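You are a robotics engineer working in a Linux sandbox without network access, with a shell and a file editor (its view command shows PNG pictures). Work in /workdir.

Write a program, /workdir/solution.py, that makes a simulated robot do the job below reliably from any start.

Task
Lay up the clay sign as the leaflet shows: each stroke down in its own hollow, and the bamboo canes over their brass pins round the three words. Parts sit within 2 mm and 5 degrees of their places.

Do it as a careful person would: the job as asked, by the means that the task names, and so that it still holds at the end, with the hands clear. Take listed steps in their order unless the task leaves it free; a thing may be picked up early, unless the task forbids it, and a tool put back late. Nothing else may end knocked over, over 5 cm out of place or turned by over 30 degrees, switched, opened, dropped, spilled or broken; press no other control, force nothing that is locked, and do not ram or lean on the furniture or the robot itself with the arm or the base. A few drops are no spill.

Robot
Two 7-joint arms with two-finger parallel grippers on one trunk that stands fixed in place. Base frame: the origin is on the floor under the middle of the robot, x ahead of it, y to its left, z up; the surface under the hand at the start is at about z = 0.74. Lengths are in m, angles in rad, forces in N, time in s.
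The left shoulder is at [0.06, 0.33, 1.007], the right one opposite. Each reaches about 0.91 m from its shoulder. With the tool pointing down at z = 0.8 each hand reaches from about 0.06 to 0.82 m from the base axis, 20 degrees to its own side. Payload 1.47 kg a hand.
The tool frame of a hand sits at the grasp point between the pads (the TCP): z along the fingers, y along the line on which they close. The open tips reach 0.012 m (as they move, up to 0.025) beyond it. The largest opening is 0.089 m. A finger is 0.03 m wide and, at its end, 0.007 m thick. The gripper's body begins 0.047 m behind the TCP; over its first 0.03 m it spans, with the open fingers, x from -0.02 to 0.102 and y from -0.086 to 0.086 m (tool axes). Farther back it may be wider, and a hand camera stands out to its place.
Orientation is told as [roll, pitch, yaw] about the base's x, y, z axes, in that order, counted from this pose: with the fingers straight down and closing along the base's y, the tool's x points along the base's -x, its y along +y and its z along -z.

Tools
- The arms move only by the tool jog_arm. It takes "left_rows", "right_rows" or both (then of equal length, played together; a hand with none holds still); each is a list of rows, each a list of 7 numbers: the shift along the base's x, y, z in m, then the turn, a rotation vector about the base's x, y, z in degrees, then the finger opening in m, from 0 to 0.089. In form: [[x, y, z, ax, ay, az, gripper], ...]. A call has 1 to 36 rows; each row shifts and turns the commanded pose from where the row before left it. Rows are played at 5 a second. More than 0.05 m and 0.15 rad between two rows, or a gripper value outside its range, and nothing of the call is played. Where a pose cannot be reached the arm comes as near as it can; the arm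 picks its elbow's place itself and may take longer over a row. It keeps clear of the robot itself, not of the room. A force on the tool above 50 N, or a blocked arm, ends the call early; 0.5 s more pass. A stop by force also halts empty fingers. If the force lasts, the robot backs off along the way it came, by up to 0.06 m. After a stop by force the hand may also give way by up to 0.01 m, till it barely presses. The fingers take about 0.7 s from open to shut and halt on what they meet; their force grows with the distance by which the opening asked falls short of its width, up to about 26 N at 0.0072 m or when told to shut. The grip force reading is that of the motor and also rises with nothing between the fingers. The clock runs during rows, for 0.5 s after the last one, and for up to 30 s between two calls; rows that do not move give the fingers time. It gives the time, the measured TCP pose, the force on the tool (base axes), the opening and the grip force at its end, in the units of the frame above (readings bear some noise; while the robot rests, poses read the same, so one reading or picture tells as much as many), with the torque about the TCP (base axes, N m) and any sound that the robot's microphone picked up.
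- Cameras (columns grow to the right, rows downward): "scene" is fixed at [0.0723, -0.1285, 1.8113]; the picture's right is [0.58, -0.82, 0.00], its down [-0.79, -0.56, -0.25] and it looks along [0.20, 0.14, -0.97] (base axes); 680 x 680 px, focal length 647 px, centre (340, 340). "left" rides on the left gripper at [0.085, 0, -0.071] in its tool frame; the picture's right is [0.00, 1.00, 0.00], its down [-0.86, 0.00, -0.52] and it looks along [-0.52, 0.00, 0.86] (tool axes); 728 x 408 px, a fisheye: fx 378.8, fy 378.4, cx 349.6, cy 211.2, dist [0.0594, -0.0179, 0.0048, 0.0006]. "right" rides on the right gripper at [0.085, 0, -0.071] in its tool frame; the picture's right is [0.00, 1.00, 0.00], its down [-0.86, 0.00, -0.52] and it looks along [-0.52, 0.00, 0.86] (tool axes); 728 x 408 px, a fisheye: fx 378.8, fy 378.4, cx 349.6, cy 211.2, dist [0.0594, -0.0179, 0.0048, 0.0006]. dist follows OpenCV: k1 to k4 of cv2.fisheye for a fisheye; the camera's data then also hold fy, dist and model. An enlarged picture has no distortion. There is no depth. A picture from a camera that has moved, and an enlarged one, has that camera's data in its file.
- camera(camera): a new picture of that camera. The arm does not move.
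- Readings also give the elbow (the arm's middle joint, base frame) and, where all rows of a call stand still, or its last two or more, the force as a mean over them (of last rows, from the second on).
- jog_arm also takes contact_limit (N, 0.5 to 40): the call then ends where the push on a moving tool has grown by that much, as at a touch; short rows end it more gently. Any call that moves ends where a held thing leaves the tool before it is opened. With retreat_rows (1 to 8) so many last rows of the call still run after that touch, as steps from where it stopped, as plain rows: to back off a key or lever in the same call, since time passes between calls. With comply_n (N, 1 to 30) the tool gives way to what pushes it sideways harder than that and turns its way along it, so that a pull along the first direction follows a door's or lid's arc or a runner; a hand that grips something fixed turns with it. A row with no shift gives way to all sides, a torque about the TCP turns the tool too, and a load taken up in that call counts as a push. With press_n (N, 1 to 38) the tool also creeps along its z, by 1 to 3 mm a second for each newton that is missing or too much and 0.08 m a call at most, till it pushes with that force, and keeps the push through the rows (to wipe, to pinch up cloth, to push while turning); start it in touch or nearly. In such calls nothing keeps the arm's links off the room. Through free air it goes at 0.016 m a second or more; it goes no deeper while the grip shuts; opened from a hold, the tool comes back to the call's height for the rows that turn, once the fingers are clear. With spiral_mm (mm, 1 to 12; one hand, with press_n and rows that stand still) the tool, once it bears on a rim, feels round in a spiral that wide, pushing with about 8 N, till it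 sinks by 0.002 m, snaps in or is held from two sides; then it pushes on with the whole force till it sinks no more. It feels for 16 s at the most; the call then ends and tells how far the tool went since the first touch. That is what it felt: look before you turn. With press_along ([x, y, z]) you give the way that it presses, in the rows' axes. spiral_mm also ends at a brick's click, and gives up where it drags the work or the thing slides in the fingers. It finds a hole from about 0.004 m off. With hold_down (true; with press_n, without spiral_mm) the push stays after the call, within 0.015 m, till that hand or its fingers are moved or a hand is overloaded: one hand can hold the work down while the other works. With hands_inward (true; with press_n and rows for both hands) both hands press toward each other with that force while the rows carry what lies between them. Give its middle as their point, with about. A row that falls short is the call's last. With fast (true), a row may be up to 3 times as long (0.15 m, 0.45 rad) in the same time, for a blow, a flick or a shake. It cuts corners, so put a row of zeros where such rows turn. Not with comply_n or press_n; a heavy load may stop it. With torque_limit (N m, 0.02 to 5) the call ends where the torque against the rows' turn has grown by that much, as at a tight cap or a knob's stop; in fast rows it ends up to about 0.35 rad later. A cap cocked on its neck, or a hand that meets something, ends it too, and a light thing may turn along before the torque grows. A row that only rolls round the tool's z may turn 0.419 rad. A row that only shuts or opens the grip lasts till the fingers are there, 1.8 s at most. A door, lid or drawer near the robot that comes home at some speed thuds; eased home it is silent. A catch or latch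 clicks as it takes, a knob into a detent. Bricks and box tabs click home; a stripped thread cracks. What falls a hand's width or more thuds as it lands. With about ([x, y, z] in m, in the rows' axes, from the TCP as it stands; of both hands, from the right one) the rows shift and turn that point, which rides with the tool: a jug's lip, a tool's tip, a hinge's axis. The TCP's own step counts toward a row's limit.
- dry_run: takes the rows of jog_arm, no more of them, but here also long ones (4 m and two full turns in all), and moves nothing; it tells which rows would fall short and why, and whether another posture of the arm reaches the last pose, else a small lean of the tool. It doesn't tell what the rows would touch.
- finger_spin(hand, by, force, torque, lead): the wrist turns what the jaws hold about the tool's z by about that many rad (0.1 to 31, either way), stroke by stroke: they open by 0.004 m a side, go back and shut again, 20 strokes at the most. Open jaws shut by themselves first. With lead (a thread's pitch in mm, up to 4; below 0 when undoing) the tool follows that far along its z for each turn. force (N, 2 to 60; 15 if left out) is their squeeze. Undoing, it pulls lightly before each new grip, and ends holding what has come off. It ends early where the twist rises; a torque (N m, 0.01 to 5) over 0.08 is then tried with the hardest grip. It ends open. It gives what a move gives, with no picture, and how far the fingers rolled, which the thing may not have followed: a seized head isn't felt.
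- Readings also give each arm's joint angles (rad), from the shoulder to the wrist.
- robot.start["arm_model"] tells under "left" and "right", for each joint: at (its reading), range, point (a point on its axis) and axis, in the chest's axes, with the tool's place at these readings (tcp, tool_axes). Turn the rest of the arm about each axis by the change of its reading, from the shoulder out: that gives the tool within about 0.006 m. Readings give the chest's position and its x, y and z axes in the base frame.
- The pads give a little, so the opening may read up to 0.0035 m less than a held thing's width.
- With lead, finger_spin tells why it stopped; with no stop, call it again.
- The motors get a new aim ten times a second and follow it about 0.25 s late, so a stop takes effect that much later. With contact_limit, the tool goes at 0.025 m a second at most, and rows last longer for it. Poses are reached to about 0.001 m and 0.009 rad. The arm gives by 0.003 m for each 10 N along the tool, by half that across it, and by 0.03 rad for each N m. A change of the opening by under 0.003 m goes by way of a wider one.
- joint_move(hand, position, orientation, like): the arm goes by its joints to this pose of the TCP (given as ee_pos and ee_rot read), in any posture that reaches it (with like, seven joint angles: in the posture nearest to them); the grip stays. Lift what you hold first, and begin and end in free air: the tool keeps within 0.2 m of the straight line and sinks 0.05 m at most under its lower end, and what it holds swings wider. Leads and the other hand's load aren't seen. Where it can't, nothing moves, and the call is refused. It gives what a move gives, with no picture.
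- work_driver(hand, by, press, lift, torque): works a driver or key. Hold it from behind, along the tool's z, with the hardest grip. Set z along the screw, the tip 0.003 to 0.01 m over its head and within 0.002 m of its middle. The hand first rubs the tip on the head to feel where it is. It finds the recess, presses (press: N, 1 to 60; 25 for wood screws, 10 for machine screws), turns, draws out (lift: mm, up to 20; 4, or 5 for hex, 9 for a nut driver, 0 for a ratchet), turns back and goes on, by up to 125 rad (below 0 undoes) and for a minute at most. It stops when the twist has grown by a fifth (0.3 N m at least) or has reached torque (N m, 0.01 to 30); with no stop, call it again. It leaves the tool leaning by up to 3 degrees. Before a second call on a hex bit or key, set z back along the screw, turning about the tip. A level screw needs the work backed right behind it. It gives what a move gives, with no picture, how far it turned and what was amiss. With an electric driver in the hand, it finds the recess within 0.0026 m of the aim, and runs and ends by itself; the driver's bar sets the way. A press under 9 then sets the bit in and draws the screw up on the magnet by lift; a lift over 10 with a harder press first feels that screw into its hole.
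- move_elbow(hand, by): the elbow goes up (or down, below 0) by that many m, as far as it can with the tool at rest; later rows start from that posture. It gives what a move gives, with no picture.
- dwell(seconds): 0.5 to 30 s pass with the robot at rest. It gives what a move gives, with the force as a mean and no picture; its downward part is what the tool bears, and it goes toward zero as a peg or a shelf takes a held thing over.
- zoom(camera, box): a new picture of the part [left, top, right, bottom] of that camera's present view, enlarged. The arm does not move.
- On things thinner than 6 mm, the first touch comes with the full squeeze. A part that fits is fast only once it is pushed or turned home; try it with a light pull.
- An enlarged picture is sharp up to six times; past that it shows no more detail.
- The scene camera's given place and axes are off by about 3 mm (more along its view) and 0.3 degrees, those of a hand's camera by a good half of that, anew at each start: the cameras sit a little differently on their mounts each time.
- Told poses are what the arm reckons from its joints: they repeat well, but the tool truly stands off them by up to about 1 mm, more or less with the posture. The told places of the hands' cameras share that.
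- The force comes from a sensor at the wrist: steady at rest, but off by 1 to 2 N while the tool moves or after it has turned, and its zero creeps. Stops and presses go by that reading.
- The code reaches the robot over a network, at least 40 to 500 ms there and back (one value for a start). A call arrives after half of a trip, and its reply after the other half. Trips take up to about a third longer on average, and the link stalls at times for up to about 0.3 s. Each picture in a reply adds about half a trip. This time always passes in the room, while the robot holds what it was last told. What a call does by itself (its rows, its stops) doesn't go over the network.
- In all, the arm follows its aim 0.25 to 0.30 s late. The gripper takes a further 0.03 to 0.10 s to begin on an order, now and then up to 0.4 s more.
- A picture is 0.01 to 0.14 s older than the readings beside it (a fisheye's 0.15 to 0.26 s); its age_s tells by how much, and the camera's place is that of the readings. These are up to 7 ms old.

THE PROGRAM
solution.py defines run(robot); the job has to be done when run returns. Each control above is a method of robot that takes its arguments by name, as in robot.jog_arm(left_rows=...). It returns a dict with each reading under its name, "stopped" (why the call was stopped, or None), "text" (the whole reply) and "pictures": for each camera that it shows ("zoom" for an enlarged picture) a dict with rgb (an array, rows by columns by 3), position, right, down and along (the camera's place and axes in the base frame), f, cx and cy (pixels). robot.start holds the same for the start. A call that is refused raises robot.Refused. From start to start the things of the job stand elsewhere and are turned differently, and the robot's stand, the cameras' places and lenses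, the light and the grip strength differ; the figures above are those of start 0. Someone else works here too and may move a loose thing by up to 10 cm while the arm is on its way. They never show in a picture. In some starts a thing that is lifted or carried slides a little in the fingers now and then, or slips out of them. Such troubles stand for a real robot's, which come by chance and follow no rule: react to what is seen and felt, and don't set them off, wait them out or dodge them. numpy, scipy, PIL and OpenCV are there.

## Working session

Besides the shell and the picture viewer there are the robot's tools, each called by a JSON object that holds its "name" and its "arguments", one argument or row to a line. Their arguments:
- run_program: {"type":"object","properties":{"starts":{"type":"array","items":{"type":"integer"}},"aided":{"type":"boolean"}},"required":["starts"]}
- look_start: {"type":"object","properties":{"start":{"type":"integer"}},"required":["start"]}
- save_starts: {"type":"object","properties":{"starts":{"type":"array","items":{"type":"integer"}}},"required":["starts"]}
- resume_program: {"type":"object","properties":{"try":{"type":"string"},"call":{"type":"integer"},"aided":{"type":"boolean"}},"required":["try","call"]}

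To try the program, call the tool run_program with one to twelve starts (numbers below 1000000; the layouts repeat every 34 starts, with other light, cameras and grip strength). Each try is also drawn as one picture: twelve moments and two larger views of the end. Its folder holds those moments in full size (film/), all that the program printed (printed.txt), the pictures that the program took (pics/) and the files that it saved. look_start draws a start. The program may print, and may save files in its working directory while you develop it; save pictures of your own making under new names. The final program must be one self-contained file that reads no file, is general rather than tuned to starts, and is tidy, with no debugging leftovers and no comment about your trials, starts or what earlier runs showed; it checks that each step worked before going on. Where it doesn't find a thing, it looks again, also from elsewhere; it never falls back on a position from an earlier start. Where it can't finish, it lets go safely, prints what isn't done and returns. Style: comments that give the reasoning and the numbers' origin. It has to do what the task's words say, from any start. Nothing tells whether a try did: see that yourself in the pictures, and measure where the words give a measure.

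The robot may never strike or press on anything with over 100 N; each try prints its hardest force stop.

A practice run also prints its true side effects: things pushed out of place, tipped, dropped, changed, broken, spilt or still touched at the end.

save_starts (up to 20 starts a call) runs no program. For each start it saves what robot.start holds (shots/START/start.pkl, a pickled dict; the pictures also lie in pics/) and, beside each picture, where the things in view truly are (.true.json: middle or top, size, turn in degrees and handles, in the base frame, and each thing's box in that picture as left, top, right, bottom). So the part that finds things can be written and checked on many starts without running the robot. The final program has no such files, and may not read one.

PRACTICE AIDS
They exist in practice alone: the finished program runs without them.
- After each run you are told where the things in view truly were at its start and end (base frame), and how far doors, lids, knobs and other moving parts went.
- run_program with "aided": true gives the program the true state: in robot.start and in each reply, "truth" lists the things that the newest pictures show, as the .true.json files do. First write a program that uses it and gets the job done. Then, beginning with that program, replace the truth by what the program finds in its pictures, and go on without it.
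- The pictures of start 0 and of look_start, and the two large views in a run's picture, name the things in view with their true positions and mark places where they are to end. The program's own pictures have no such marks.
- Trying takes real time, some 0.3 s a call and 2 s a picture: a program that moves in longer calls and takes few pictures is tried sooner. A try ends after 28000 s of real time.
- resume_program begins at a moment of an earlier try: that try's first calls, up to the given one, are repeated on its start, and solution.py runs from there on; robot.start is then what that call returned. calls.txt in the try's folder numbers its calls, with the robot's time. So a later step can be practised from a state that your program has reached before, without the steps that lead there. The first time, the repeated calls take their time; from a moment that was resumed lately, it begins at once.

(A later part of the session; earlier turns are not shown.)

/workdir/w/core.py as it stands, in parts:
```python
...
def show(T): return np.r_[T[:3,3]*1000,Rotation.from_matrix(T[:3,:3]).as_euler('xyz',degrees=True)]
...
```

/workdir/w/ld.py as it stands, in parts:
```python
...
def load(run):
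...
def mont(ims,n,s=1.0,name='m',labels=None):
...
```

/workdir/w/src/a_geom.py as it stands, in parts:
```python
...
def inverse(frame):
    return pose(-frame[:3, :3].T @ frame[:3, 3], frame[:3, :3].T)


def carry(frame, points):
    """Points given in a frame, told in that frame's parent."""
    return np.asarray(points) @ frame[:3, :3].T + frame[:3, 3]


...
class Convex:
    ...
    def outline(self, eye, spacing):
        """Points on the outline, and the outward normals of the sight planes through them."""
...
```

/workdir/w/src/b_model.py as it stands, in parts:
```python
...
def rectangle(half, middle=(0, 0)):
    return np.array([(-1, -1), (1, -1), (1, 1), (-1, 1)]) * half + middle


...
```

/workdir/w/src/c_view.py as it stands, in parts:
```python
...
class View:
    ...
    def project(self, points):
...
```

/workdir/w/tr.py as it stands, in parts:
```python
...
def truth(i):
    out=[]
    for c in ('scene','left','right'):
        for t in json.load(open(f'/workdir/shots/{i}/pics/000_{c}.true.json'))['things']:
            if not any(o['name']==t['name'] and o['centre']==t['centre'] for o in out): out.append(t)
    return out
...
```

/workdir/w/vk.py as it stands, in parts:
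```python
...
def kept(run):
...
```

```bash
cd /workdir/w && cat core.py vk.py build.py tr.py; ls ../runs; cat ../runs/008_start15/printed.txt | head -90
```

```text
import glob
for f in sorted(glob.glob('/workdir/w/src/*.py')): exec(compile(open(f).read(),f,'exec'))
exec(open('/workdir/w/devlog.py').read())
np.set_printoptions(suppress=True,linewidth=200,precision=2)
from ld import load,mont
def show(T): return np.r_[T[:3,3]*1000,Rotation.from_matrix(T[:3,:3]).as_euler('xyz',degrees=True)]
def draw(v,shape,frame,reach=0.5*MM,crop=True,size=500,wood=None):
    im=np.clip(v.rgb,0,255).astype(np.uint8).copy()
    P,N,G=part_gaps(shape,frame,v,reach) if isinstance(shape,Shape) else rim_gaps(frame,v,reach)
    if not len(P): return cv2.resize(im,(size,size))
    u=v.project(P);um=v.project(P+N*np.nan_to_num(G)[:,None])
    c=(u.min(0)+u.max(0))/2;r=np.ptp(u,axis=0).max()/2*1.15+8
    if not crop: c=v.size/2;r=v.size.max()/2
    s=size/2/r;M=np.array([[s,0,size/2-s*c[0]],[0,s,size/2-s*c[1]]])
    im=cv2.warpAffine(im,M,(size,size),flags=cv2.INTER_CUBIC)
    for a,b,g in zip(u*s+M[:,2],um*s+M[:,2],G):
        cv2.circle(im,tuple(np.int32(a*16)),18,(255,0,255) if np.isnan(g) else (255,255,255),-1,cv2.LINE_AA,4)
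        if np.isfinite(g): cv2.circle(im,tuple(np.int32(b*16)),14,(255,140,0),-1,cv2.LINE_AA,4)
    return im
def wood_of(pic):
    rgb=pic['rgb'].reshape(-1,3).astype(float);m=(rgb[:,0]>rgb[:,2]*1.15)&(rgb[:,1]>70)
    w=np.median(rgb[m],0);return w/w[1]
def centre_of(v,z):
    d=v.pose[:3,:3]@np.r_[(v.size/2-v.centre)/v.focal,1];return v.eye+d*(z-v.eye[2])/d[2]
from core import *
import sys,pickle,json,os
def kept(run):
    d=glob.glob(f'/workdir/runs/{run}*')[0]
    K=pickle.load(open(d+'/kept.pkl','rb'))
    J={}
    for f in glob.glob(d+'/pics/*.json'):
        if 'true' in f: continue
        j=json.load(open(f));J[(tuple(np.round(j['position'],4)),j['cx'],j['cy'],j.get('age_s'))]=f[:-4]+'png'
    def view(m):
        pic,mount,wood,tool,width,n=m
        f=J[(tuple(np.round(pic['position'],4)),pic['cx'],pic['cy'],pic['age_s'])]
        v=View(dict(pic,rgb=cv2.imread(f)[:,:,::-1]),mount,wood);v.screens=[(tool,Convex(corners(*b))) for b in hand_boxes(width)[:-2]];v.tool=tool;v.n=n;v.width=width
        return v
    for k in K:
        k['shape']=[s for s in SHAPES if s.name==k['shape']][0];k['n']=k['views'][-1][5];k['get']=lambda k=k:[view(m) for m in k['views']]
    return K
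if __name__=='__main__':
    # vk.py run ncols size  n|tag ...
    K=kept(sys.argv[1]);ims=[];lab=[]
    for k in K:
        if str(k['n']) in sys.argv[4:] or k['tag'] in sys.argv[4:]:
            for v in k['get']():
                ims.append(draw(v,k['shape'],k['pose'],size=int(sys.argv[3]),crop='full' not in sys.argv));lab.append(f"{v.n} {k['tag']} {k['agreement']:.2f}")
    mont(ims,int(sys.argv[2]),labels=lab)
import sys,glob
# build.py final | build.py [only-expression]
parts=[open(f).read().strip('\n') for f in sorted(glob.glob('/workdir/w/src/*.py'))]
s='\n\n\n'.join(parts)+'\n'
if sys.argv[1:]==['final']: s=''.join(l for l in s.splitlines(True) if not l.rstrip().endswith('# DEV'))
else: s+=open('/workdir/w/devlog.py').read()+'ONLY = '+('lambda job: '+sys.argv[1] if sys.argv[1:] else 'None')+'\n'
compile(s,'solution.py','exec');open('/workdir/solution.py','w').write(s);print(len(s.splitlines()),'lines')
import json,glob,numpy as np,pickle
def truth(i):
    out=[]
    for c in ('scene','left','right'):
        for t in json.load(open(f'/workdir/shots/{i}/pics/000_{c}.true.json'))['things']:
            if not any(o['name']==t['name'] and o['centre']==t['centre'] for o in out): out.append(t)
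    return out
if __name__=='__main__':
  names=set()
  for i in list(range(36))+[68,69]:
    T=truth(i)
    d=pickle.load(open(f'shots/{i}/start.pkl','rb'))
    s=[t for t in T if 'sign' in t['name']][0]
    print(i,len(T),s['centre'],s['yaw'],s['size'],'tilts',[(t['name'][:-7],t['tilt']) for t in T if t['tilt']>0], d['left_ee_pos'], d['chest position'])
    for t in T: names.add((t['name'],tuple(t['size'])))
  for n in sorted(names): print(n)
003_start0
004_start15
005_start15
006_start24
007_start24
008_start15
2 mount left [1.4 2.5 1.2] 0.8461538461538461 5.668660000116956 0.016576895255535056 0.0396
4 mount right [0.1 0.3 2.3] 0.8269230769230769 6.2806227662755765 0.018157973944295885 0.04
16 leaflet [ 0.1 -0.3  0.3]
16 doubt green [352.5 364.7 751.1] (1.74, 'angled green stroke', 0.89, 0) (1.43, 'angled green stroke', 0.72, 178) #7
16 doubt green [300.8 695.4 751.1] (0.59, 'short green stroke', 0.14, 93) #9
16 found short blue stroke [ 237.  -112.7  749.4   76.    36.5  -40.2] err [-5.2 -7.5 -4.5] tilt 0 #10
16 doubt blue [300.8 747.2 751.1] (1.24, 'short blue stroke', 0.45, 90) (1.24, 'short blue stroke', 0.44, 86) #12
16 doubt red [357.  747.9 751.1] (1.31, 'drop red stroke', 0.45, 16) (1.3, 'drop red stroke', 0.43, 163) #15
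16 doubt red [300.  753.9 751.1] (1.41, 'drop red stroke', 0.65, 111) (1.32, 'drop red stroke', 0.57, 104) #16
16 found long cane [313.3 112.9 754.7 -71.5   0.2  90. ]  #18
16 doubt bamboo [197.3 482.4 751.1] #22
16 doubt bamboo [357.8 694.7 751.1] #23
30 leaflet [ 0.1 -0.2  0.2]
30 doubt blue [611.7 391.4 749.2] (1.69, 'curved blue stroke', 0.86, 2) (1.2, 'short blue stroke', 0.52, 164) #26
40 leaflet [ 0.1 -0.2  0.2]
40 doubt bamboo [189.3 425.3 749.9] #31
48 leaflet [ 0.1 -0.2  0.2]
59 leaflet [ 0.2 -0.2  0.1]
66 sign searched 0.0 0 None
66 leaflet [ 0.2 -0.2  0.1]
66 doubt bamboo [180.9 479.3 749.9] #36
72 sign searched 0.0 0 None
72 leaflet [ 0.2 -0.2  0.1]
72 found long cane [237.1 122.8 754.1 -70.6   0.3  90.4]  #38
72 ===== angled green stroke try 0
80 inspect [0.91, 0.16, 0.02, 0.08] sw-0.04 angled green stroke [359.4 356.1 753.3  -0.1   0.  105.4] err [ 0.1 -0.8  0.3] tilt 0 #40
80 plan left w10.7 c0.27 spin81 [  10.1   -9.2   23.2    0.     0.  -179.5]
85 at grip [-0.7 -0.3  0.  -0.2  0.1  0.2]
86 closed 10.8 of 10.7 [-0.1, 0.0, 0.0]
97 sight s0.98/122 p0.78/93 sw-0.07 moved [-1.4  0.3  0.2 -0.7  2.6 -1.1] off [-0.9 -0.6  7.7 -0.6 -2.5  0.9] #42
99 sight s1.00/120 p0.72/101 sw0.02 moved [-1.4 -0.1  1.2  0.2 -1.1  0.3] off [-0.9  0.2  4.7  0.1  1.1 -0.1] #43
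101 sight s0.98/123 p0.77/94 sw0.03 moved [ 0.1 -0.   0.   0.1 -0.   0.1] off [-0.9  0.   6.8 -0.   0.1 -0.1] #44
102 sight s1.00/139 p0.76/108 sw0.06 moved [-0.1 -0.3 -0.   0.1  0.1 -0.1] off [ 0.5 -0.2  7.7  0.1  0.1 -0.1] #45
104 sight s0.99/140 p0.75/93 sw0.05 moved [-0.1  0.3  0.  -0.   0.1  0.1] off [ 0.   0.6  6.8  0.1 -0.  -0.1] #46
107 stopped left stopped in row 8 (left hand): the force on the tool changed by as much [0.2, 0.3, 0.5]
107 insert short 0.4 [-0.3  0.2 -0.4  0.1  0.1  0.1] [0.2, 0.3, 0.5]
110 seated? angled green stroke s1.00 p0.73 [-0.5 -0.  -0.1 -0.5 -1.  -0.3]
110 ===== long green stroke try 0
116 inspect [0.95, 0.46, 0.94, 0.42] sw0.00 long green stroke [404.9 420.7 752.5  -0.2  -1.2  -9.6] err [-0.1  0.7 -0.5] tilt 0 #49
116 plan left w10.9 c0.18 spin294 [ 0.   0.  23.2  0.   0.  90. ]
121 at grip [ 0.4  0.5  0.1  0.1 -0.3  0.2]
122 closed 10.8 of 10.9 [-0.2, 0.2, 0.7]
131 sight s0.95/136 p0.68/88 sw0.05 moved [ 0.8  0.5 -2.  -1.  -4.7 -0.1] off [-0.9 -1.2  9.7  5.1  0.6  0.2] #51
133 sight s0.98/127 p0.76/74 sw0.04 moved [ 0.5 -0.1 -1.9  0.  -6.9  0.2] off [ 0.2  0.   9.6  6.9  0.1 -0.5] #52
135 sight s0.98/123 p0.71/96 sw0.11 moved [  1.4  -0.1  -2.6  -0.3 -13.4   0. ] off [-0.2 -1.4 11.6 13.3  0.3  0. ] #53
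137 stopped left stopped in row 4 (left hand): the force on the tool passed its limit a [-1.9, 0.6, 4.4]
137 [473.6 236.1 787.1 179.9 -24.8   0.2] [475.4 235.6 781.3 180.  -24.6   0. ] [-0.073, -0.2679, 1.266]
left joints allow a turn about the tool's z of: [4.538, -3.84]
chest position: [0.0001, -0.0, 1.007]
chest axes: [[1.0, 0.0, 0.0001], [0.0, 1.0, -0.0001], [-0.0001, 0.0001, 1.0]]
stops so far: 1, the hardest at 50 N
stopped in row 4 (left hand): the force on the tool passed its limit at 50 N (the readings are from after the stop); the commanded pose is now the measured one
long green stroke: stopped in row 4 (left hand): the force on the tool passed its limit at 50 N (the readings are from after the stop); the commanded pose is now the measured one; looking again
138 set down at [408.  364.  752.8  -0.    0.   90.2]
143 stopped left stopped in row 8 (left hand): the force on the tool changed by as much [-0.5, 0.1, 0.6]
151 ===== long green stroke try 1
158 inspect [0.97, 0.6, 0.96, 0.59] sw-0.07 long green stroke [409.9 363.8 753.3  -0.1  -0.   89.7] err [-1.1 -0.2  0.3] tilt 0 #56
158 plan left w10.9 c0.27 spin186 [ 0.   3.5 23.2  0.   0.  90. ]
163 at grip [ 0.3  0.3  0.1 -0.5 -0.1  0. ]
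164 closed 10.8 of 10.9 [0.0, 0.1, 0.0]
171 sight s0.99/142 p0.78/76 sw0.07 moved [ 0.8  0.5 -2.6 -0.3 -8.9 -0.1] off [-0.3 -1.8  9.2  8.7  0.4 -0.3] #58
174 sight s0.99/133 p0.77/91 sw0.05 moved [  1.3   0.1  -3.   -0.4 -11.4   0.4] off [ 0.1 -0.9 11.1 11.7  0.1 -0.1] #59
175 sight s1.00/118 p0.69/119 sw0.06 moved [  1.4  -0.1  -2.5  -0.  -20.8   0.6] off [ 0.7  0.  15.5 20.5 -0.3 -0.7] #60
178 stopped left stopped in row 5 (left hand): the force on the tool passed its limit a [1.3, -0.2, 1.1]
178 [ 467.9  235.3  787.9 -178.5  -35.5    0.8] [470.6 235.4 773.7 179.2 -40.8   1.3]  -0.2679, 1.266]
left joints allow a turn about the tool's z of: [5.411, -1.92]
chest position: [-0.0, -0.0001, 1.007]
chest axes: [[1.0, -0.0001, 0.0001], [0.0001, 1.0, 0.0001], [-0.0001, -0.0001, 1.0]]
stops so far: 2, the hardest at 50 N
stopped in row 5 (left hand): the force on the tool passed its limit at 50 N (the readings are from after the stop); the commanded pose is now the measured one
long green stroke: stopped in row 5 (left hand): the force on the tool passed its limit at 50 N (the readings are from after the stop); the commanded pose is now the measured one; looking again
179 set down at [408.  364.  752.2   0.   -0.   91.1]
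188 [400.7 341.9 806.3 145.4 -22.4  65.3] [393.2 363.6 804.1 179.5 -40.8   2.1] 
right_moment: [0.04, 0.1, -0.03]
right_gripper_width: 0.0101
right_grip_force: 0.0
right_joint angles: [-0.419, -0.691, 0.044, 2.576, 0.026, 1.257, -1.599]
right_elbow: [-0.073, -0.2679, 1.266]
left joints allow a turn about the tool's z of: [0.698, -5.236]
chest position: [0.0001, -0.0001, 1.007]
chest axes: [[1.0, 0.0, 0.0], [0.0, 1.0, 0.0], [0.0, 0.0, 1.0]]
stops so far: 2, the hardest at 50 N
Stopped: the left arm fell short
188 real 190 cpu 15 pictures 60 [array([ 3. ,  0.2, -3.1,  2.8, -3.1,  0.2, -2.2]), array([-0.4, -0.7,  0. ,  2.6,  0. ,  1.3, -1.6])]
Not in place: long green stroke, short green stroke, angled blue stroke, hooked blue stroke, curved blue stroke, short blue stroke, long red stroke, curved red stroke, short red stroke, drop red stroke, short cane, short cane, short cane, short cane, long cane, long cane
```

View /workdir/runs/008_start15/film.png

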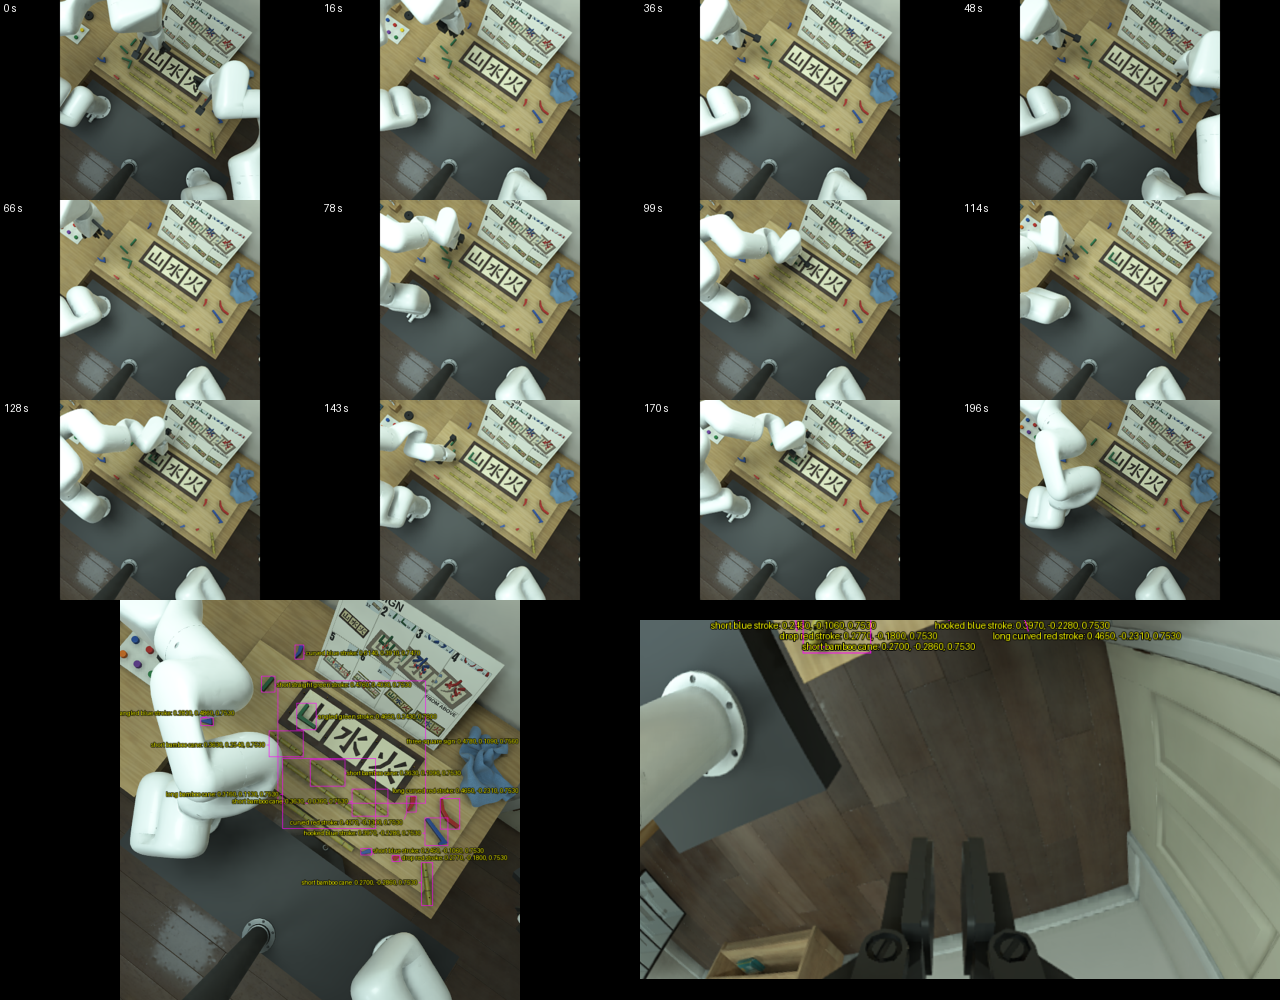

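```bash
cd /workdir/w && python vk.py 008 2 720 44 51 full && echo ok
```

```text
ok
```

View /workdir/w/m.png

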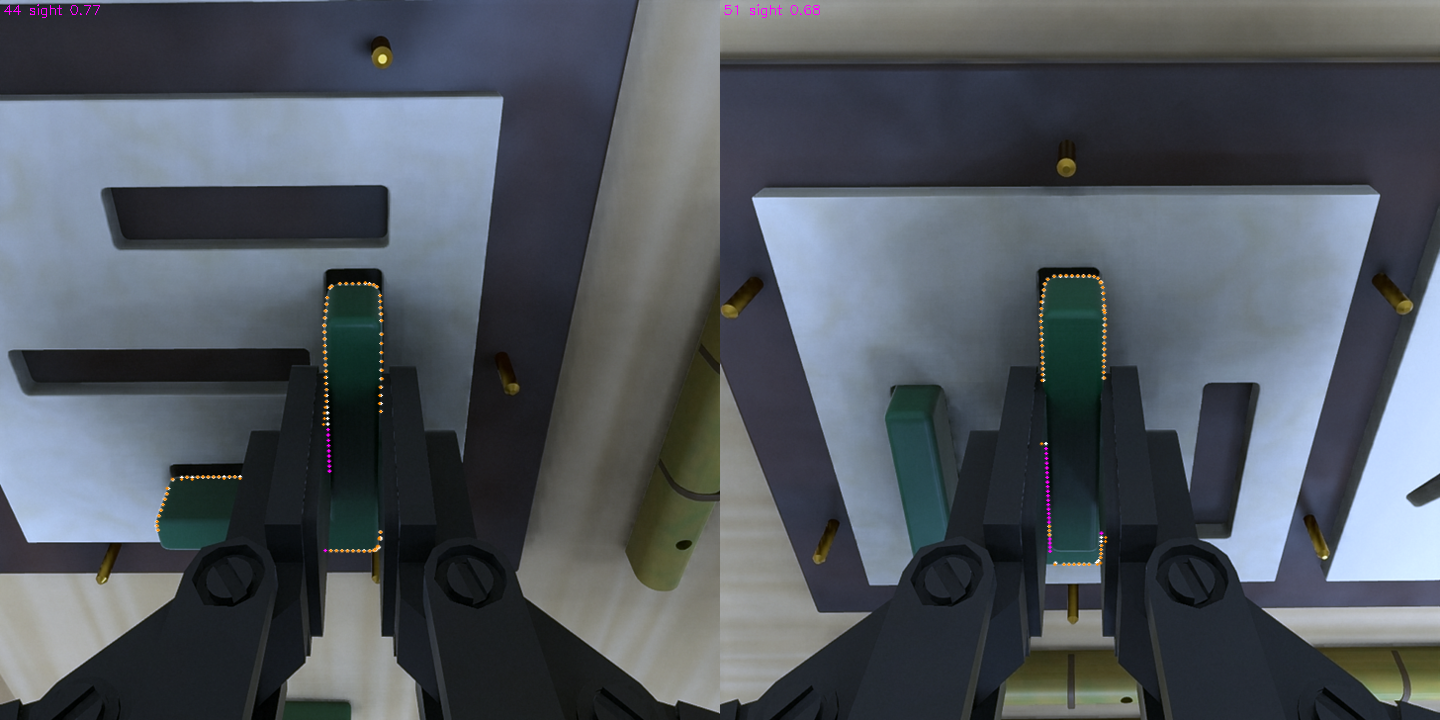

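```bash
cd /workdir/w && cat ld.py; cat > t5.py <<'E'
from core import *
import pickle
ims=[]
for i in list(range(0,36)):
    d=pickle.load(open(f'/workdir/shots/{i}/start.pkl','rb'))
    p=d['pictures']['scene']
    print(i,np.array(p['position']),np.array(p['along']),round(p['f']),p['rgb'].shape,p.get('model'),p.get('dist'), np.array(d['left_joint angles']))
    if i%3==0: ims.append(cv2.resize(p['rgb'],(400,400)))
mont(ims,4)
E
python t5.py
```

```text
import pickle,glob,cv2,numpy as np,json
def load(run):
    L=pickle.load(open(f'/workdir/runs/{run}/log.pkl','rb'))
    F=sorted(f for f in glob.glob(f'/workdir/runs/{run}/pics/*.png') if not f.split('/')[-1].startswith('000'))
    F.sort(key=lambda f:int(f.split('/')[-1].split('_')[0]));it=iter(F)
    for l in L:
        for f in it:
            j=json.load(open(f[:-3]+'json'))
            if np.allclose(j['position'],l['pic']['position'],atol=1e-6) and j['cx']==l['pic']['cx'] and j['age_s']==l['pic']['age_s']: break
        l['file']=f;l['pic']['rgb']=cv2.imread(f)[:,:,::-1].copy()
    return L
def mont(ims,n,s=1.0,name='m',labels=None):
    ims=[cv2.resize(np.ascontiguousarray(i),None,fx=s,fy=s,interpolation=cv2.INTER_AREA if s<1 else cv2.INTER_CUBIC) for i in ims]
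    ims=[np.dstack([i]*3) if i.ndim==2 else i for i in ims]
    if labels:
        for i,f in zip(ims,labels): cv2.putText(i,str(f),(3,14),0,0.45,(255,0,255),1)
    H=max(i.shape[0] for i in ims);W=max(i.shape[1] for i in ims)
    ims=[cv2.copyMakeBorder(i,0,H-i.shape[0],0,W-i.shape[1],0) for i in ims]
    while len(ims)%n: ims.append(ims[0]*0)
    cv2.imwrite(f'/workdir/w/{name}.png',np.vstack([np.hstack(ims[i:i+n]) for i in range(0,len(ims),n)])[:,:,::-1])
0 [ 0.07 -0.13  1.81] [ 0.2   0.14 -0.97] 647 (680, 680, 3) None None [ 0.66 -0.35 -0.26  2.1  -0.09  1.38 -2.71]
1 [0.08 0.35 2.13] [ 0.27 -0.18 -0.95] 859 (680, 680, 3) None None [ 1.02 -0.68 -0.56  2.16 -0.34  1.58 -2.59]
2 [-0.06  0.79  1.37] [ 0.52 -0.61 -0.6 ] 786 (680, 680, 3) None None [ 0.64 -0.39 -0.26  2.06 -0.1   1.46 -2.73]
3 [-0.01  0.94  1.17] [ 0.5  -0.78 -0.38] 818 (680, 680, 3) None None [ 0.66 -0.33 -0.25  2.02 -0.08  1.44 -2.71]
4 [ 0.04 -0.07  1.78] [ 0.32  0.12 -0.94] 688 (680, 680, 3) None None [-0.42  0.33  0.77  1.68 -0.24  1.24 -2.74]
5 [0.19 0.81 1.48] [ 0.24 -0.67 -0.7 ] 628 (680, 680, 3) None None [ 0.65 -0.38 -0.26  2.08 -0.1   1.43 -2.72]
6 [ 0.16 -0.77  1.15] [ 0.28  0.9  -0.34] 754 (680, 680, 3) None None [ 0.68 -0.31 -0.26  2.09 -0.08  1.36 -2.69]
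7 [ 0.07 -0.04  1.81] [ 0.31  0.08 -0.95] 656 (680, 680, 3) None None [ 1.31 -0.44 -1.13  2.1  -0.41  1.27 -2.8 ]
8 [0.06 1.17 1.61] [ 0.26 -0.74 -0.62] 934 (680, 680, 3) None None [ 1.02 -0.6  -0.56  2.12 -0.3   1.54 -2.59]
9 [ 0.15 -0.25  2.11] [ 0.29  0.22 -0.93] 934 (680, 680, 3) None None [ 1.94 -0.81 -1.42  1.73 -0.79  1.56 -2.56]
10 [ 0.05 -0.07  1.81] [ 0.25  0.11 -0.96] 734 (680, 680, 3) None None [-0.87 -0.55  0.6   2.26  0.31  1.35  2.73]
11 [0.09 0.19 1.83] [ 0.29 -0.07 -0.95] 718 (680, 680, 3) None None [ 1.21 -0.55 -0.9   2.09 -0.42  1.43 -2.68]
12 [ 0.04 -0.17  2.11] [ 0.29  0.16 -0.94] 880 (680, 680, 3) None None [ 1.19 -0.39 -0.76  2.05 -0.27  1.39 -2.62]
13 [ 0.02 -0.03  1.8 ] [ 0.33  0.17 -0.93] 643 (680, 680, 3) None None [ 1.26 -0.78 -0.88  2.06 -0.57  1.63 -2.62]
14 [0.31 0.19 1.84] [ 0.2  -0.16 -0.97] 673 (680, 680, 3) None None [ 0.7  -0.24 -0.24  2.05 -0.06  1.32 -2.66]
15 [ 0.15 -0.01  1.81] [ 0.12  0.09 -0.99] 655 (680, 680, 3) None None [ 1.47 -0.63 -0.84  2.09 -0.46  1.51 -2.37]
16 [0.12 0.24 1.85] [ 0.25 -0.1  -0.96] 696 (680, 680, 3) None None [ 1.39 -0.91 -0.74  2.19 -0.57  1.68 -2.34]
17 [-0.1  -0.06  2.16] [ 0.28  0.07 -0.96] 934 (680, 680, 3) None None [ 1.58 -0.49 -1.15  2.06 -0.46  1.32 -2.54]
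18 [-0.04  1.34  1.12] [ 0.42 -0.88 -0.2 ] 934 (680, 680, 3) None None [ 1.15 -0.37 -0.72  2.01 -0.24  1.42 -2.63]
19 [0.12 0.89 1.43] [ 0.3  -0.72 -0.63] 763 (680, 680, 3) None None [ 0.67 -0.31 -0.25  2.01 -0.08  1.44 -2.7 ]
20 [0.   0.08 1.82] [ 0.35  0.05 -0.93] 611 (680, 680, 3) None None [ 1.12 -0.55 -0.92  2.11 -0.43  1.4  -2.78]
21 [ 0.13 -0.11  1.8 ] [ 0.19  0.15 -0.97] 664 (680, 680, 3) None None [ 1.19 -0.69 -0.7   2.24 -0.42  1.47 -2.48]
22 [0.05 0.85 1.37] [ 0.47 -0.66 -0.59] 706 (680, 680, 3) None None [ 1.04 -0.61 -0.57  2.12 -0.32  1.55 -2.58]
23 [-0.04  0.93  1.71] [ 0.47 -0.56 -0.68] 934 (680, 680, 3) None None [ 0.66 -0.36 -0.28  2.23 -0.1   1.25 -2.71]
24 [0.07 0.01 2.13] [ 0.24  0.13 -0.96] 934 (680, 680, 3) None None [ 1.03 -0.63 -0.57  2.13 -0.32  1.56 -2.58]
25 [0.1  0.16 2.14] [ 0.25 -0.1  -0.96] 874 (680, 680, 3) None None [ 1.37 -0.52 -0.97  2.21 -0.44  1.27 -2.53]
26 [-0.08  0.8   1.41] [ 0.5  -0.58 -0.65] 835 (680, 680, 3) None None [ 0.68 -0.29 -0.25  2.03 -0.07  1.4  -2.69]
27 [0.31 0.24 1.88] [ 0.14 -0.12 -0.98] 598 (680, 680, 3) None None [ 0.65 -0.39 -0.27  2.11 -0.1   1.4  -2.72]
28 [ 0.05 -0.78  1.09] [ 0.36  0.9  -0.26] 934 (680, 680, 3) None None [ 1.24 -0.82 -0.67  2.16 -0.47  1.67 -2.44]
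29 [0.08 0.22 2.16] [ 0.21 -0.12 -0.97] 820 (680, 680, 3) None None [ 0.67 -0.32 -0.26  2.08 -0.08  1.37 -2.7 ]
30 [0.1  0.23 2.19] [ 0.26 -0.1  -0.96] 878 (680, 680, 3) None None [ 0.67 -0.33 -0.27  2.2  -0.09  1.26 -2.7 ]
31 [0.18 0.07 1.84] [ 0.1   0.13 -0.99] 586 (680, 680, 3) None None [ 1.36 -0.86 -0.84  2.12 -0.61  1.67 -2.48]
32 [0.12 0.8  1.49] [ 0.32 -0.6  -0.74] 889 (680, 680, 3) None None [ 0.68 -0.27 -0.25  2.18 -0.07  1.22 -2.68]
33 [ 0.14 -0.15  1.84] [ 0.17  0.19 -0.97] 649 (680, 680, 3) None None [ 0.63 -0.43 -0.27  2.09 -0.11  1.47 -2.74]
34 [-0.01  0.19  1.8 ] [ 0.36 -0.11 -0.93] 688 (680, 680, 3) None None [ 1.5  -0.55 -1.09  2.1  -0.5   1.35 -2.54]
35 [0.12 0.02 1.78] [ 0.3   0.1  -0.95] 639 (680, 680, 3) None None [-0.92 -0.21  0.74  2.13  0.15  1.18  2.9 ]
```

```bash
cd /workdir/w && cat > t6.py <<'E'
from vk import *
K=kept('008');ims=[]
for k in K:
    if k['n'] in (42,51,58):
        v=k['get']()[0];v.screens=[]
        im=np.clip(v.rgb*1.8,0,255).astype(np.uint8)
        P,N=k['shape'].outline(carry(inverse(k['prior']),v.eye));u=v.project(carry(k['prior'],P))
        c=(u.min(0)+u.max(0))/2;s=2.4;M=np.array([[s,0,280-s*c[0]],[0,s,400-s*c[1]]])
        im=cv2.warpAffine(im,M,(560,800),flags=cv2.INTER_CUBIC)
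        for a in u*s+M[:,2]: cv2.circle(im,tuple(np.int32(a*16)),18,(255,255,0),-1,cv2.LINE_AA,4)
        ims.append(im);print(k['n'],show(inverse(v.tool)@k['prior']),show(inverse(v.tool)@v.pose))
mont(ims,3)
E
python t6.py
```

```text
42 [  -9.36   -9.03   23.11 -179.83   -0.16    0.28] [ 82.43   1.42 -71.11 -31.08  -0.06  89.94]
51 [ -0.28  -0.41  23.07 179.51   1.05 -90.17] [ 82.3    1.33 -71.29 -31.15   0.02  90.01]
58 [  3.18  -0.54  23.07 179.74   0.54 -90.03] [ 82.04   1.3  -71.66 -31.12   0.06  90.04]
```

View /workdir/w/m.png

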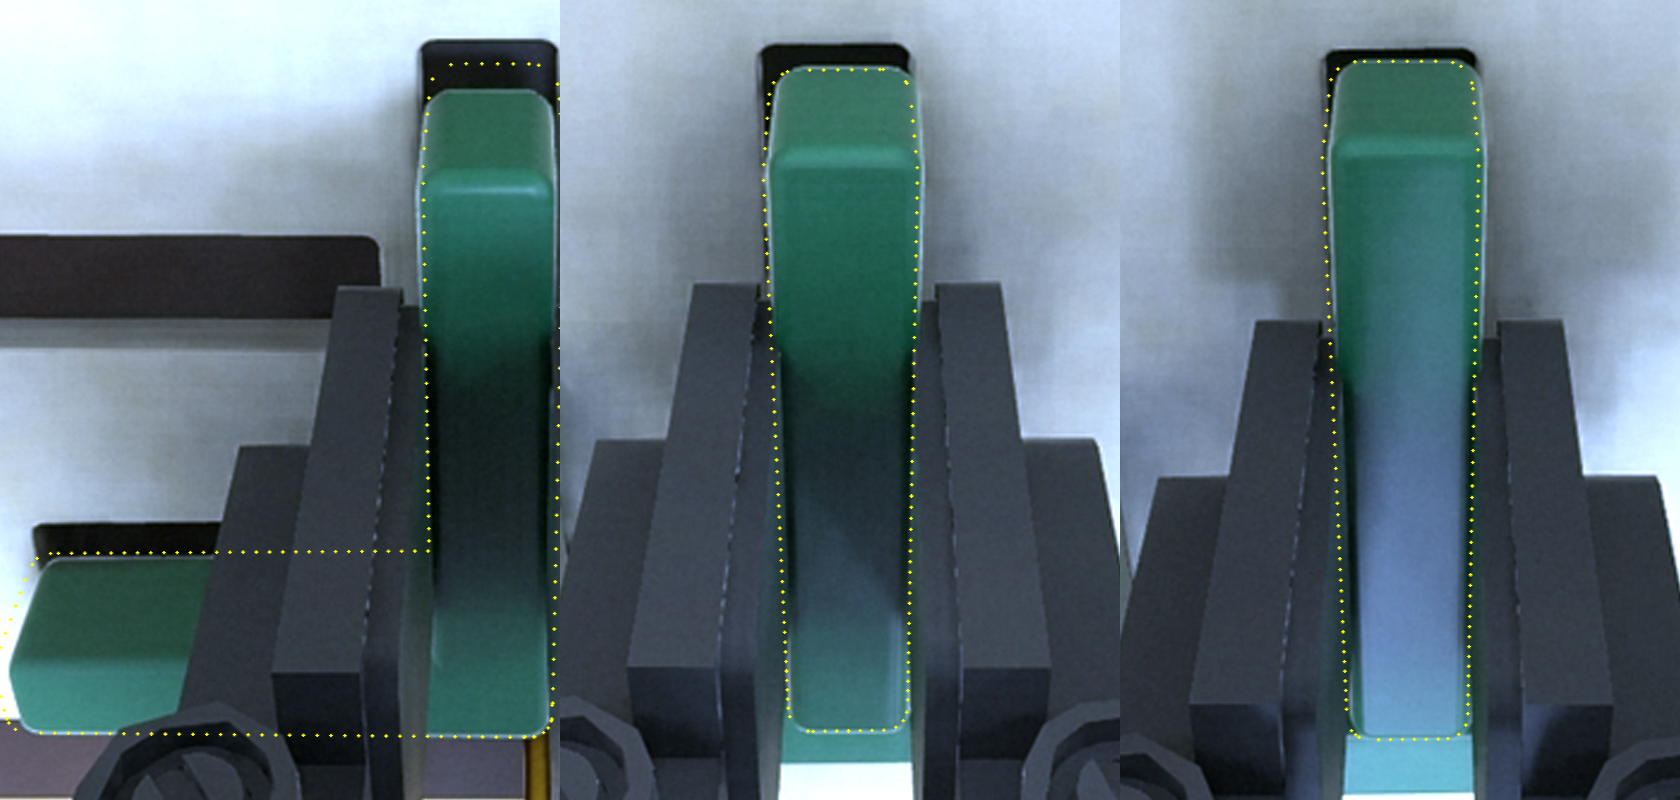

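```bash
cd /workdir/w && cat > t7.py <<'E'
from core import *
from tr import truth
im=np.full((700,1200,3),255,np.uint8)
col=dict(green=(0,160,0),blue=(0,0,255),red=(255,0,0),bamboo=(170,150,0))
def px(p): return (int(600-p[1]*1000),int(300-p[0]*1000))
for g in np.arange(-0.6,0.61,0.1):
    cv2.line(im,px((g,-1)),px((g,1)),(220,220,220));cv2.line(im,px((-1,g)),px((1,g)),(220,220,220))
cv2.rectangle(im,px((.077,.203)),px((-.077,-.203)),(0,0,0))
for i in range(34):
    T=truth(i);s=[t for t in T if 'sign' in t['name']][0]
    print(i,np.array(s['centre'][:2]),s['yaw'],end='; ')
    for t in T:
        for c in col:
            if c in t['name']:
                p=np.array(t['centre'])-s['centre']
                cv2.circle(im,px(p),7 if 'long bamboo' in t['name'] else 4,col[c],-1 if t['tilt']<3 else 1)
                if t['tilt']>40: cv2.putText(im,str(i),px(p),0,0.5,(0,0,0))
mont([im],1)
E
python t7.py
```

```text
0 [0.47 0.11] -90.0; 1 [0.54 0.14] -89.0; 2 [0.53 0.11] -90.0; 3 [0.47 0.11] -90.0; 4 [0.57 0.11] -90.0; 5 [0.53 0.11] -90.0; 6 [0.53 0.11] -90.0; 7 [0.47 0.11] -90.0; 8 [0.53 0.11] -90.0; 9 [0.68 0.11] -90.0; 10 [0.47 0.11] -89.0; 11 [0.53 0.11] -90.0; 12 [0.57 0.11] -90.0; 13 [0.47 0.16] -90.0; 14 [0.68 0.01] -90.0; 15 [0.47 0.11] -90.0; 16 [0.53 0.21] -90.0; 17 [0.47 0.11] -90.0; 18 [0.52 0.11] -90.0; 19 [0.47 0.11] -90.0; 20 [0.47 0.16] -90.0; 21 [0.47 0.16] -90.0; 22 [0.53 0.16] -90.0; 23 [0.57 0.11] -90.0; 24 [0.53 0.21] -90.0; 25 [0.57 0.11] -90.0; 26 [0.47 0.11] -90.0; 27 [0.68 0.11] -90.0; 28 [0.47 0.16] -90.0; 29 [0.57 0.11] -90.0; 30 [0.57 0.11] -90.0; 31 [0.53 0.16] -90.0; 32 [0.47 0.11] -90.0; 33 [0.47 0.11] -90.0; 
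```

View /workdir/w/m.png

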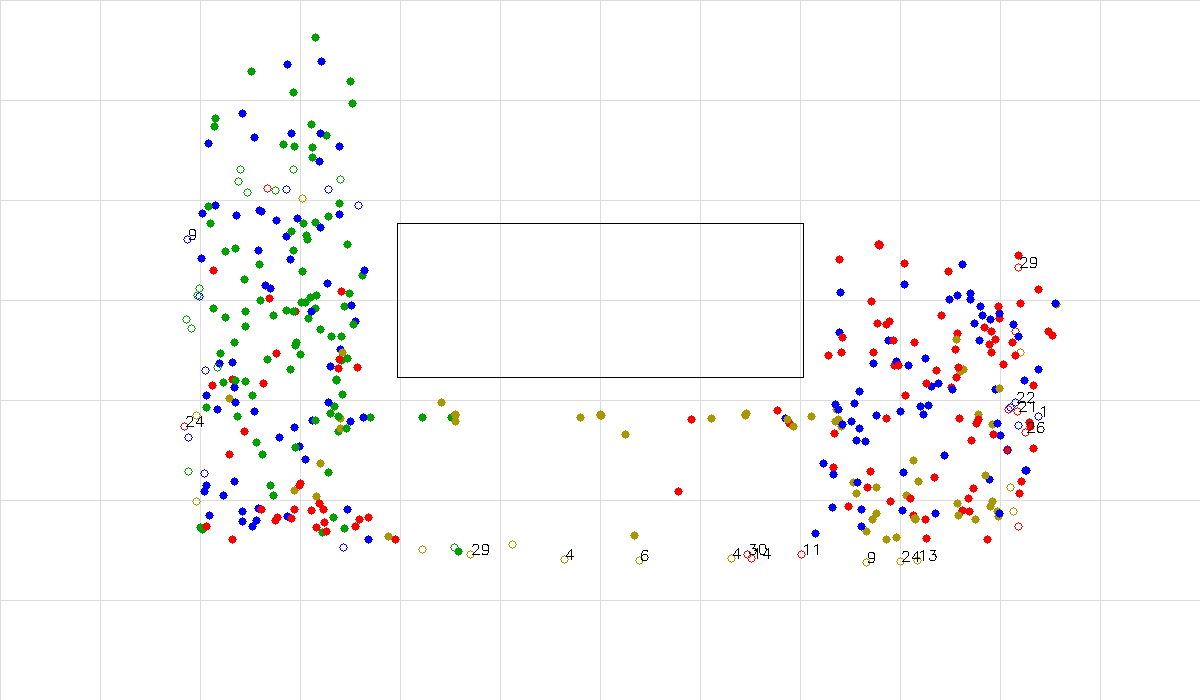

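```bash
cd /workdir && f=$(ls runs/008_start15/pics/*zoom.json | tail -1); cat $f; echo; sed -n 40,75p runs/008_start15/calls.txt | cut -c1-200; python - <<'E'
import pickle
d=pickle.load(open('/workdir/shots/3/start.pkl','rb'))
for k,v in d.items():
    if k not in('pictures','text'): print(k,str(v)[:900])
print({k:v for k,v in d['pictures']['left'].items() if k!='rgb'})
E
```

```text
{"position": [0.5287, 0.2364, 0.8829], "right": [0.0043, -1.0, 0.0009], "down": [-0.9822, -0.0041, 0.1882], "along": [-0.1882, -0.0017, -0.9822], "f": 611.0, "cx": 365.1, "cy": 322.6, "age_s": 0.216}
40 48.1 s camera
41 52.9 s jog_arm
42 59.2 s jog_arm
43 59.3 s camera
44 59.8 s zoom
45 66.5 s jog_arm
46 66.6 s camera
47 67.5 s zoom
48 71.5 s jog_arm
49 71.7 s camera
50 72.6 s zoom
51 77.5 s jog_arm
52 77.6 s zoom
53 79.6 s jog_arm
54 79.8 s zoom
55 82.3 s jog_arm
56 84.6 s jog_arm
57 85.9 s jog_arm
58 87.4 s jog_arm
59 93.9 s jog_arm
60 94.1 s camera
61 96.1 s jog_arm
62 97.4 s jog_arm
63 97.5 s zoom
64 99.0 s jog_arm
65 99.1 s zoom
66 100.6 s jog_arm
67 100.7 s zoom
68 102.2 s jog_arm
69 102.3 s zoom
70 103.8 s jog_arm
71 104.0 s zoom
72 106.6 s jog_arm
73 108.3 s jog_arm
74 110.3 s jog_arm
75 110.5 s zoom
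stopped None
time 0.0
left_ee_pos [0.4197, 0.1951, 1.0857]
left_ee_rot [0.0, 0.0, 0.002]
left_ft_force [0.0, 0.0, 0.0]
left_moment [0.0, 0.0, 0.0]
left_gripper_width 0.0888
left_grip_force 0.1
left_joint angles [0.663, -0.33, -0.251, 2.023, -0.08, 1.438, -2.705]
left_elbow [0.0312, 0.3688, 1.3011]
right_ee_pos [0.3711, -0.1255, 1.0917]
right_ee_rot [0.0, 0.0, 0.002]
right_ft_force [0.0, 0.0, 0.0]
right_moment [0.0, 0.0, 0.0]
right_gripper_width 0.0888
right_grip_force 0.0
right_joint angles [1.045, -0.387, -0.37, 2.037, -0.138, 1.47, -2.428]
right_elbow [0.0439, -0.3962, 1.2968]
chest position [-0.0, -0.0001, 1.0069]
chest axes [[1.0, 0.0004, 0.0], [-0.0004, 1.0, 0.0], [0.0, 0.0, 1.0]]
arm_model {'left': {'at': [0.6634, -0.33004, -0.25133, 2.02319, -0.08116, 1.43885, -2.70509], 'range': [[-3.05433, 3.05433], [-2.02458, 2.05949], [-3.05433, 3.05433], [-0.05236, 3.15905], [-3.05433, 3.05433], [-1.65806, 3.10669], [-3.05433, 3.05433]], 'point': [[0.06, 0.33, 0.0], [0.06, 0.33, 0.0], [-0.0148, 0.3885, 0.2772], [0.0311, 0.3691, 0.2937], [0.3508, 0.2272, 0.3253], [0.3508, 0.2272, 0.3253], [0.4197, 0.1951, 0.2284]], 'axis': [[0.0, 0.0, -1.0], [0.6158, 0.7879, 0.0], [0.2554, -0.1996, -0.946], [0.4111, 0.908, -0.0806], [-0.8987, 0.4185, 0.1311], [0.4222, 0.9065, -0.0003], [-0.0003, 0.0005, 1.0]], 'slides': [False, False, False, False, False, False, False], 'tcp': [0.4197, 0.195, 0.0786], 'tool_axes': [[-1.0, -0.0007, -0.0003], [-0.0007, 1.0, -0.0005], [0.0003, -0.0005, -1.0]]}, 'right': {'at': [1.04528, -0.38799, -0.36931, 2.03732, -0.13736, 1.46869, -2.42688], 'range': [[-3.05433, 3.054
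{'position': array([0.3346, 0.1952, 1.1566]), 'right': array([-0.0012,  1.    , -0.0016]), 'down': array([0.8549, 0.0018, 0.5187]), 'along': array([ 5.187e-01, -7.000e-04, -8.549e-01]), 'f': 378.8, 'cx': 349.6, 'cy': 211.2, 'fy': 378.4, 'dist': array([ 0.0594, -0.0179,  0.0048,  0.0006]), 'model': 'fisheye', 'age_s': 0.212}
```

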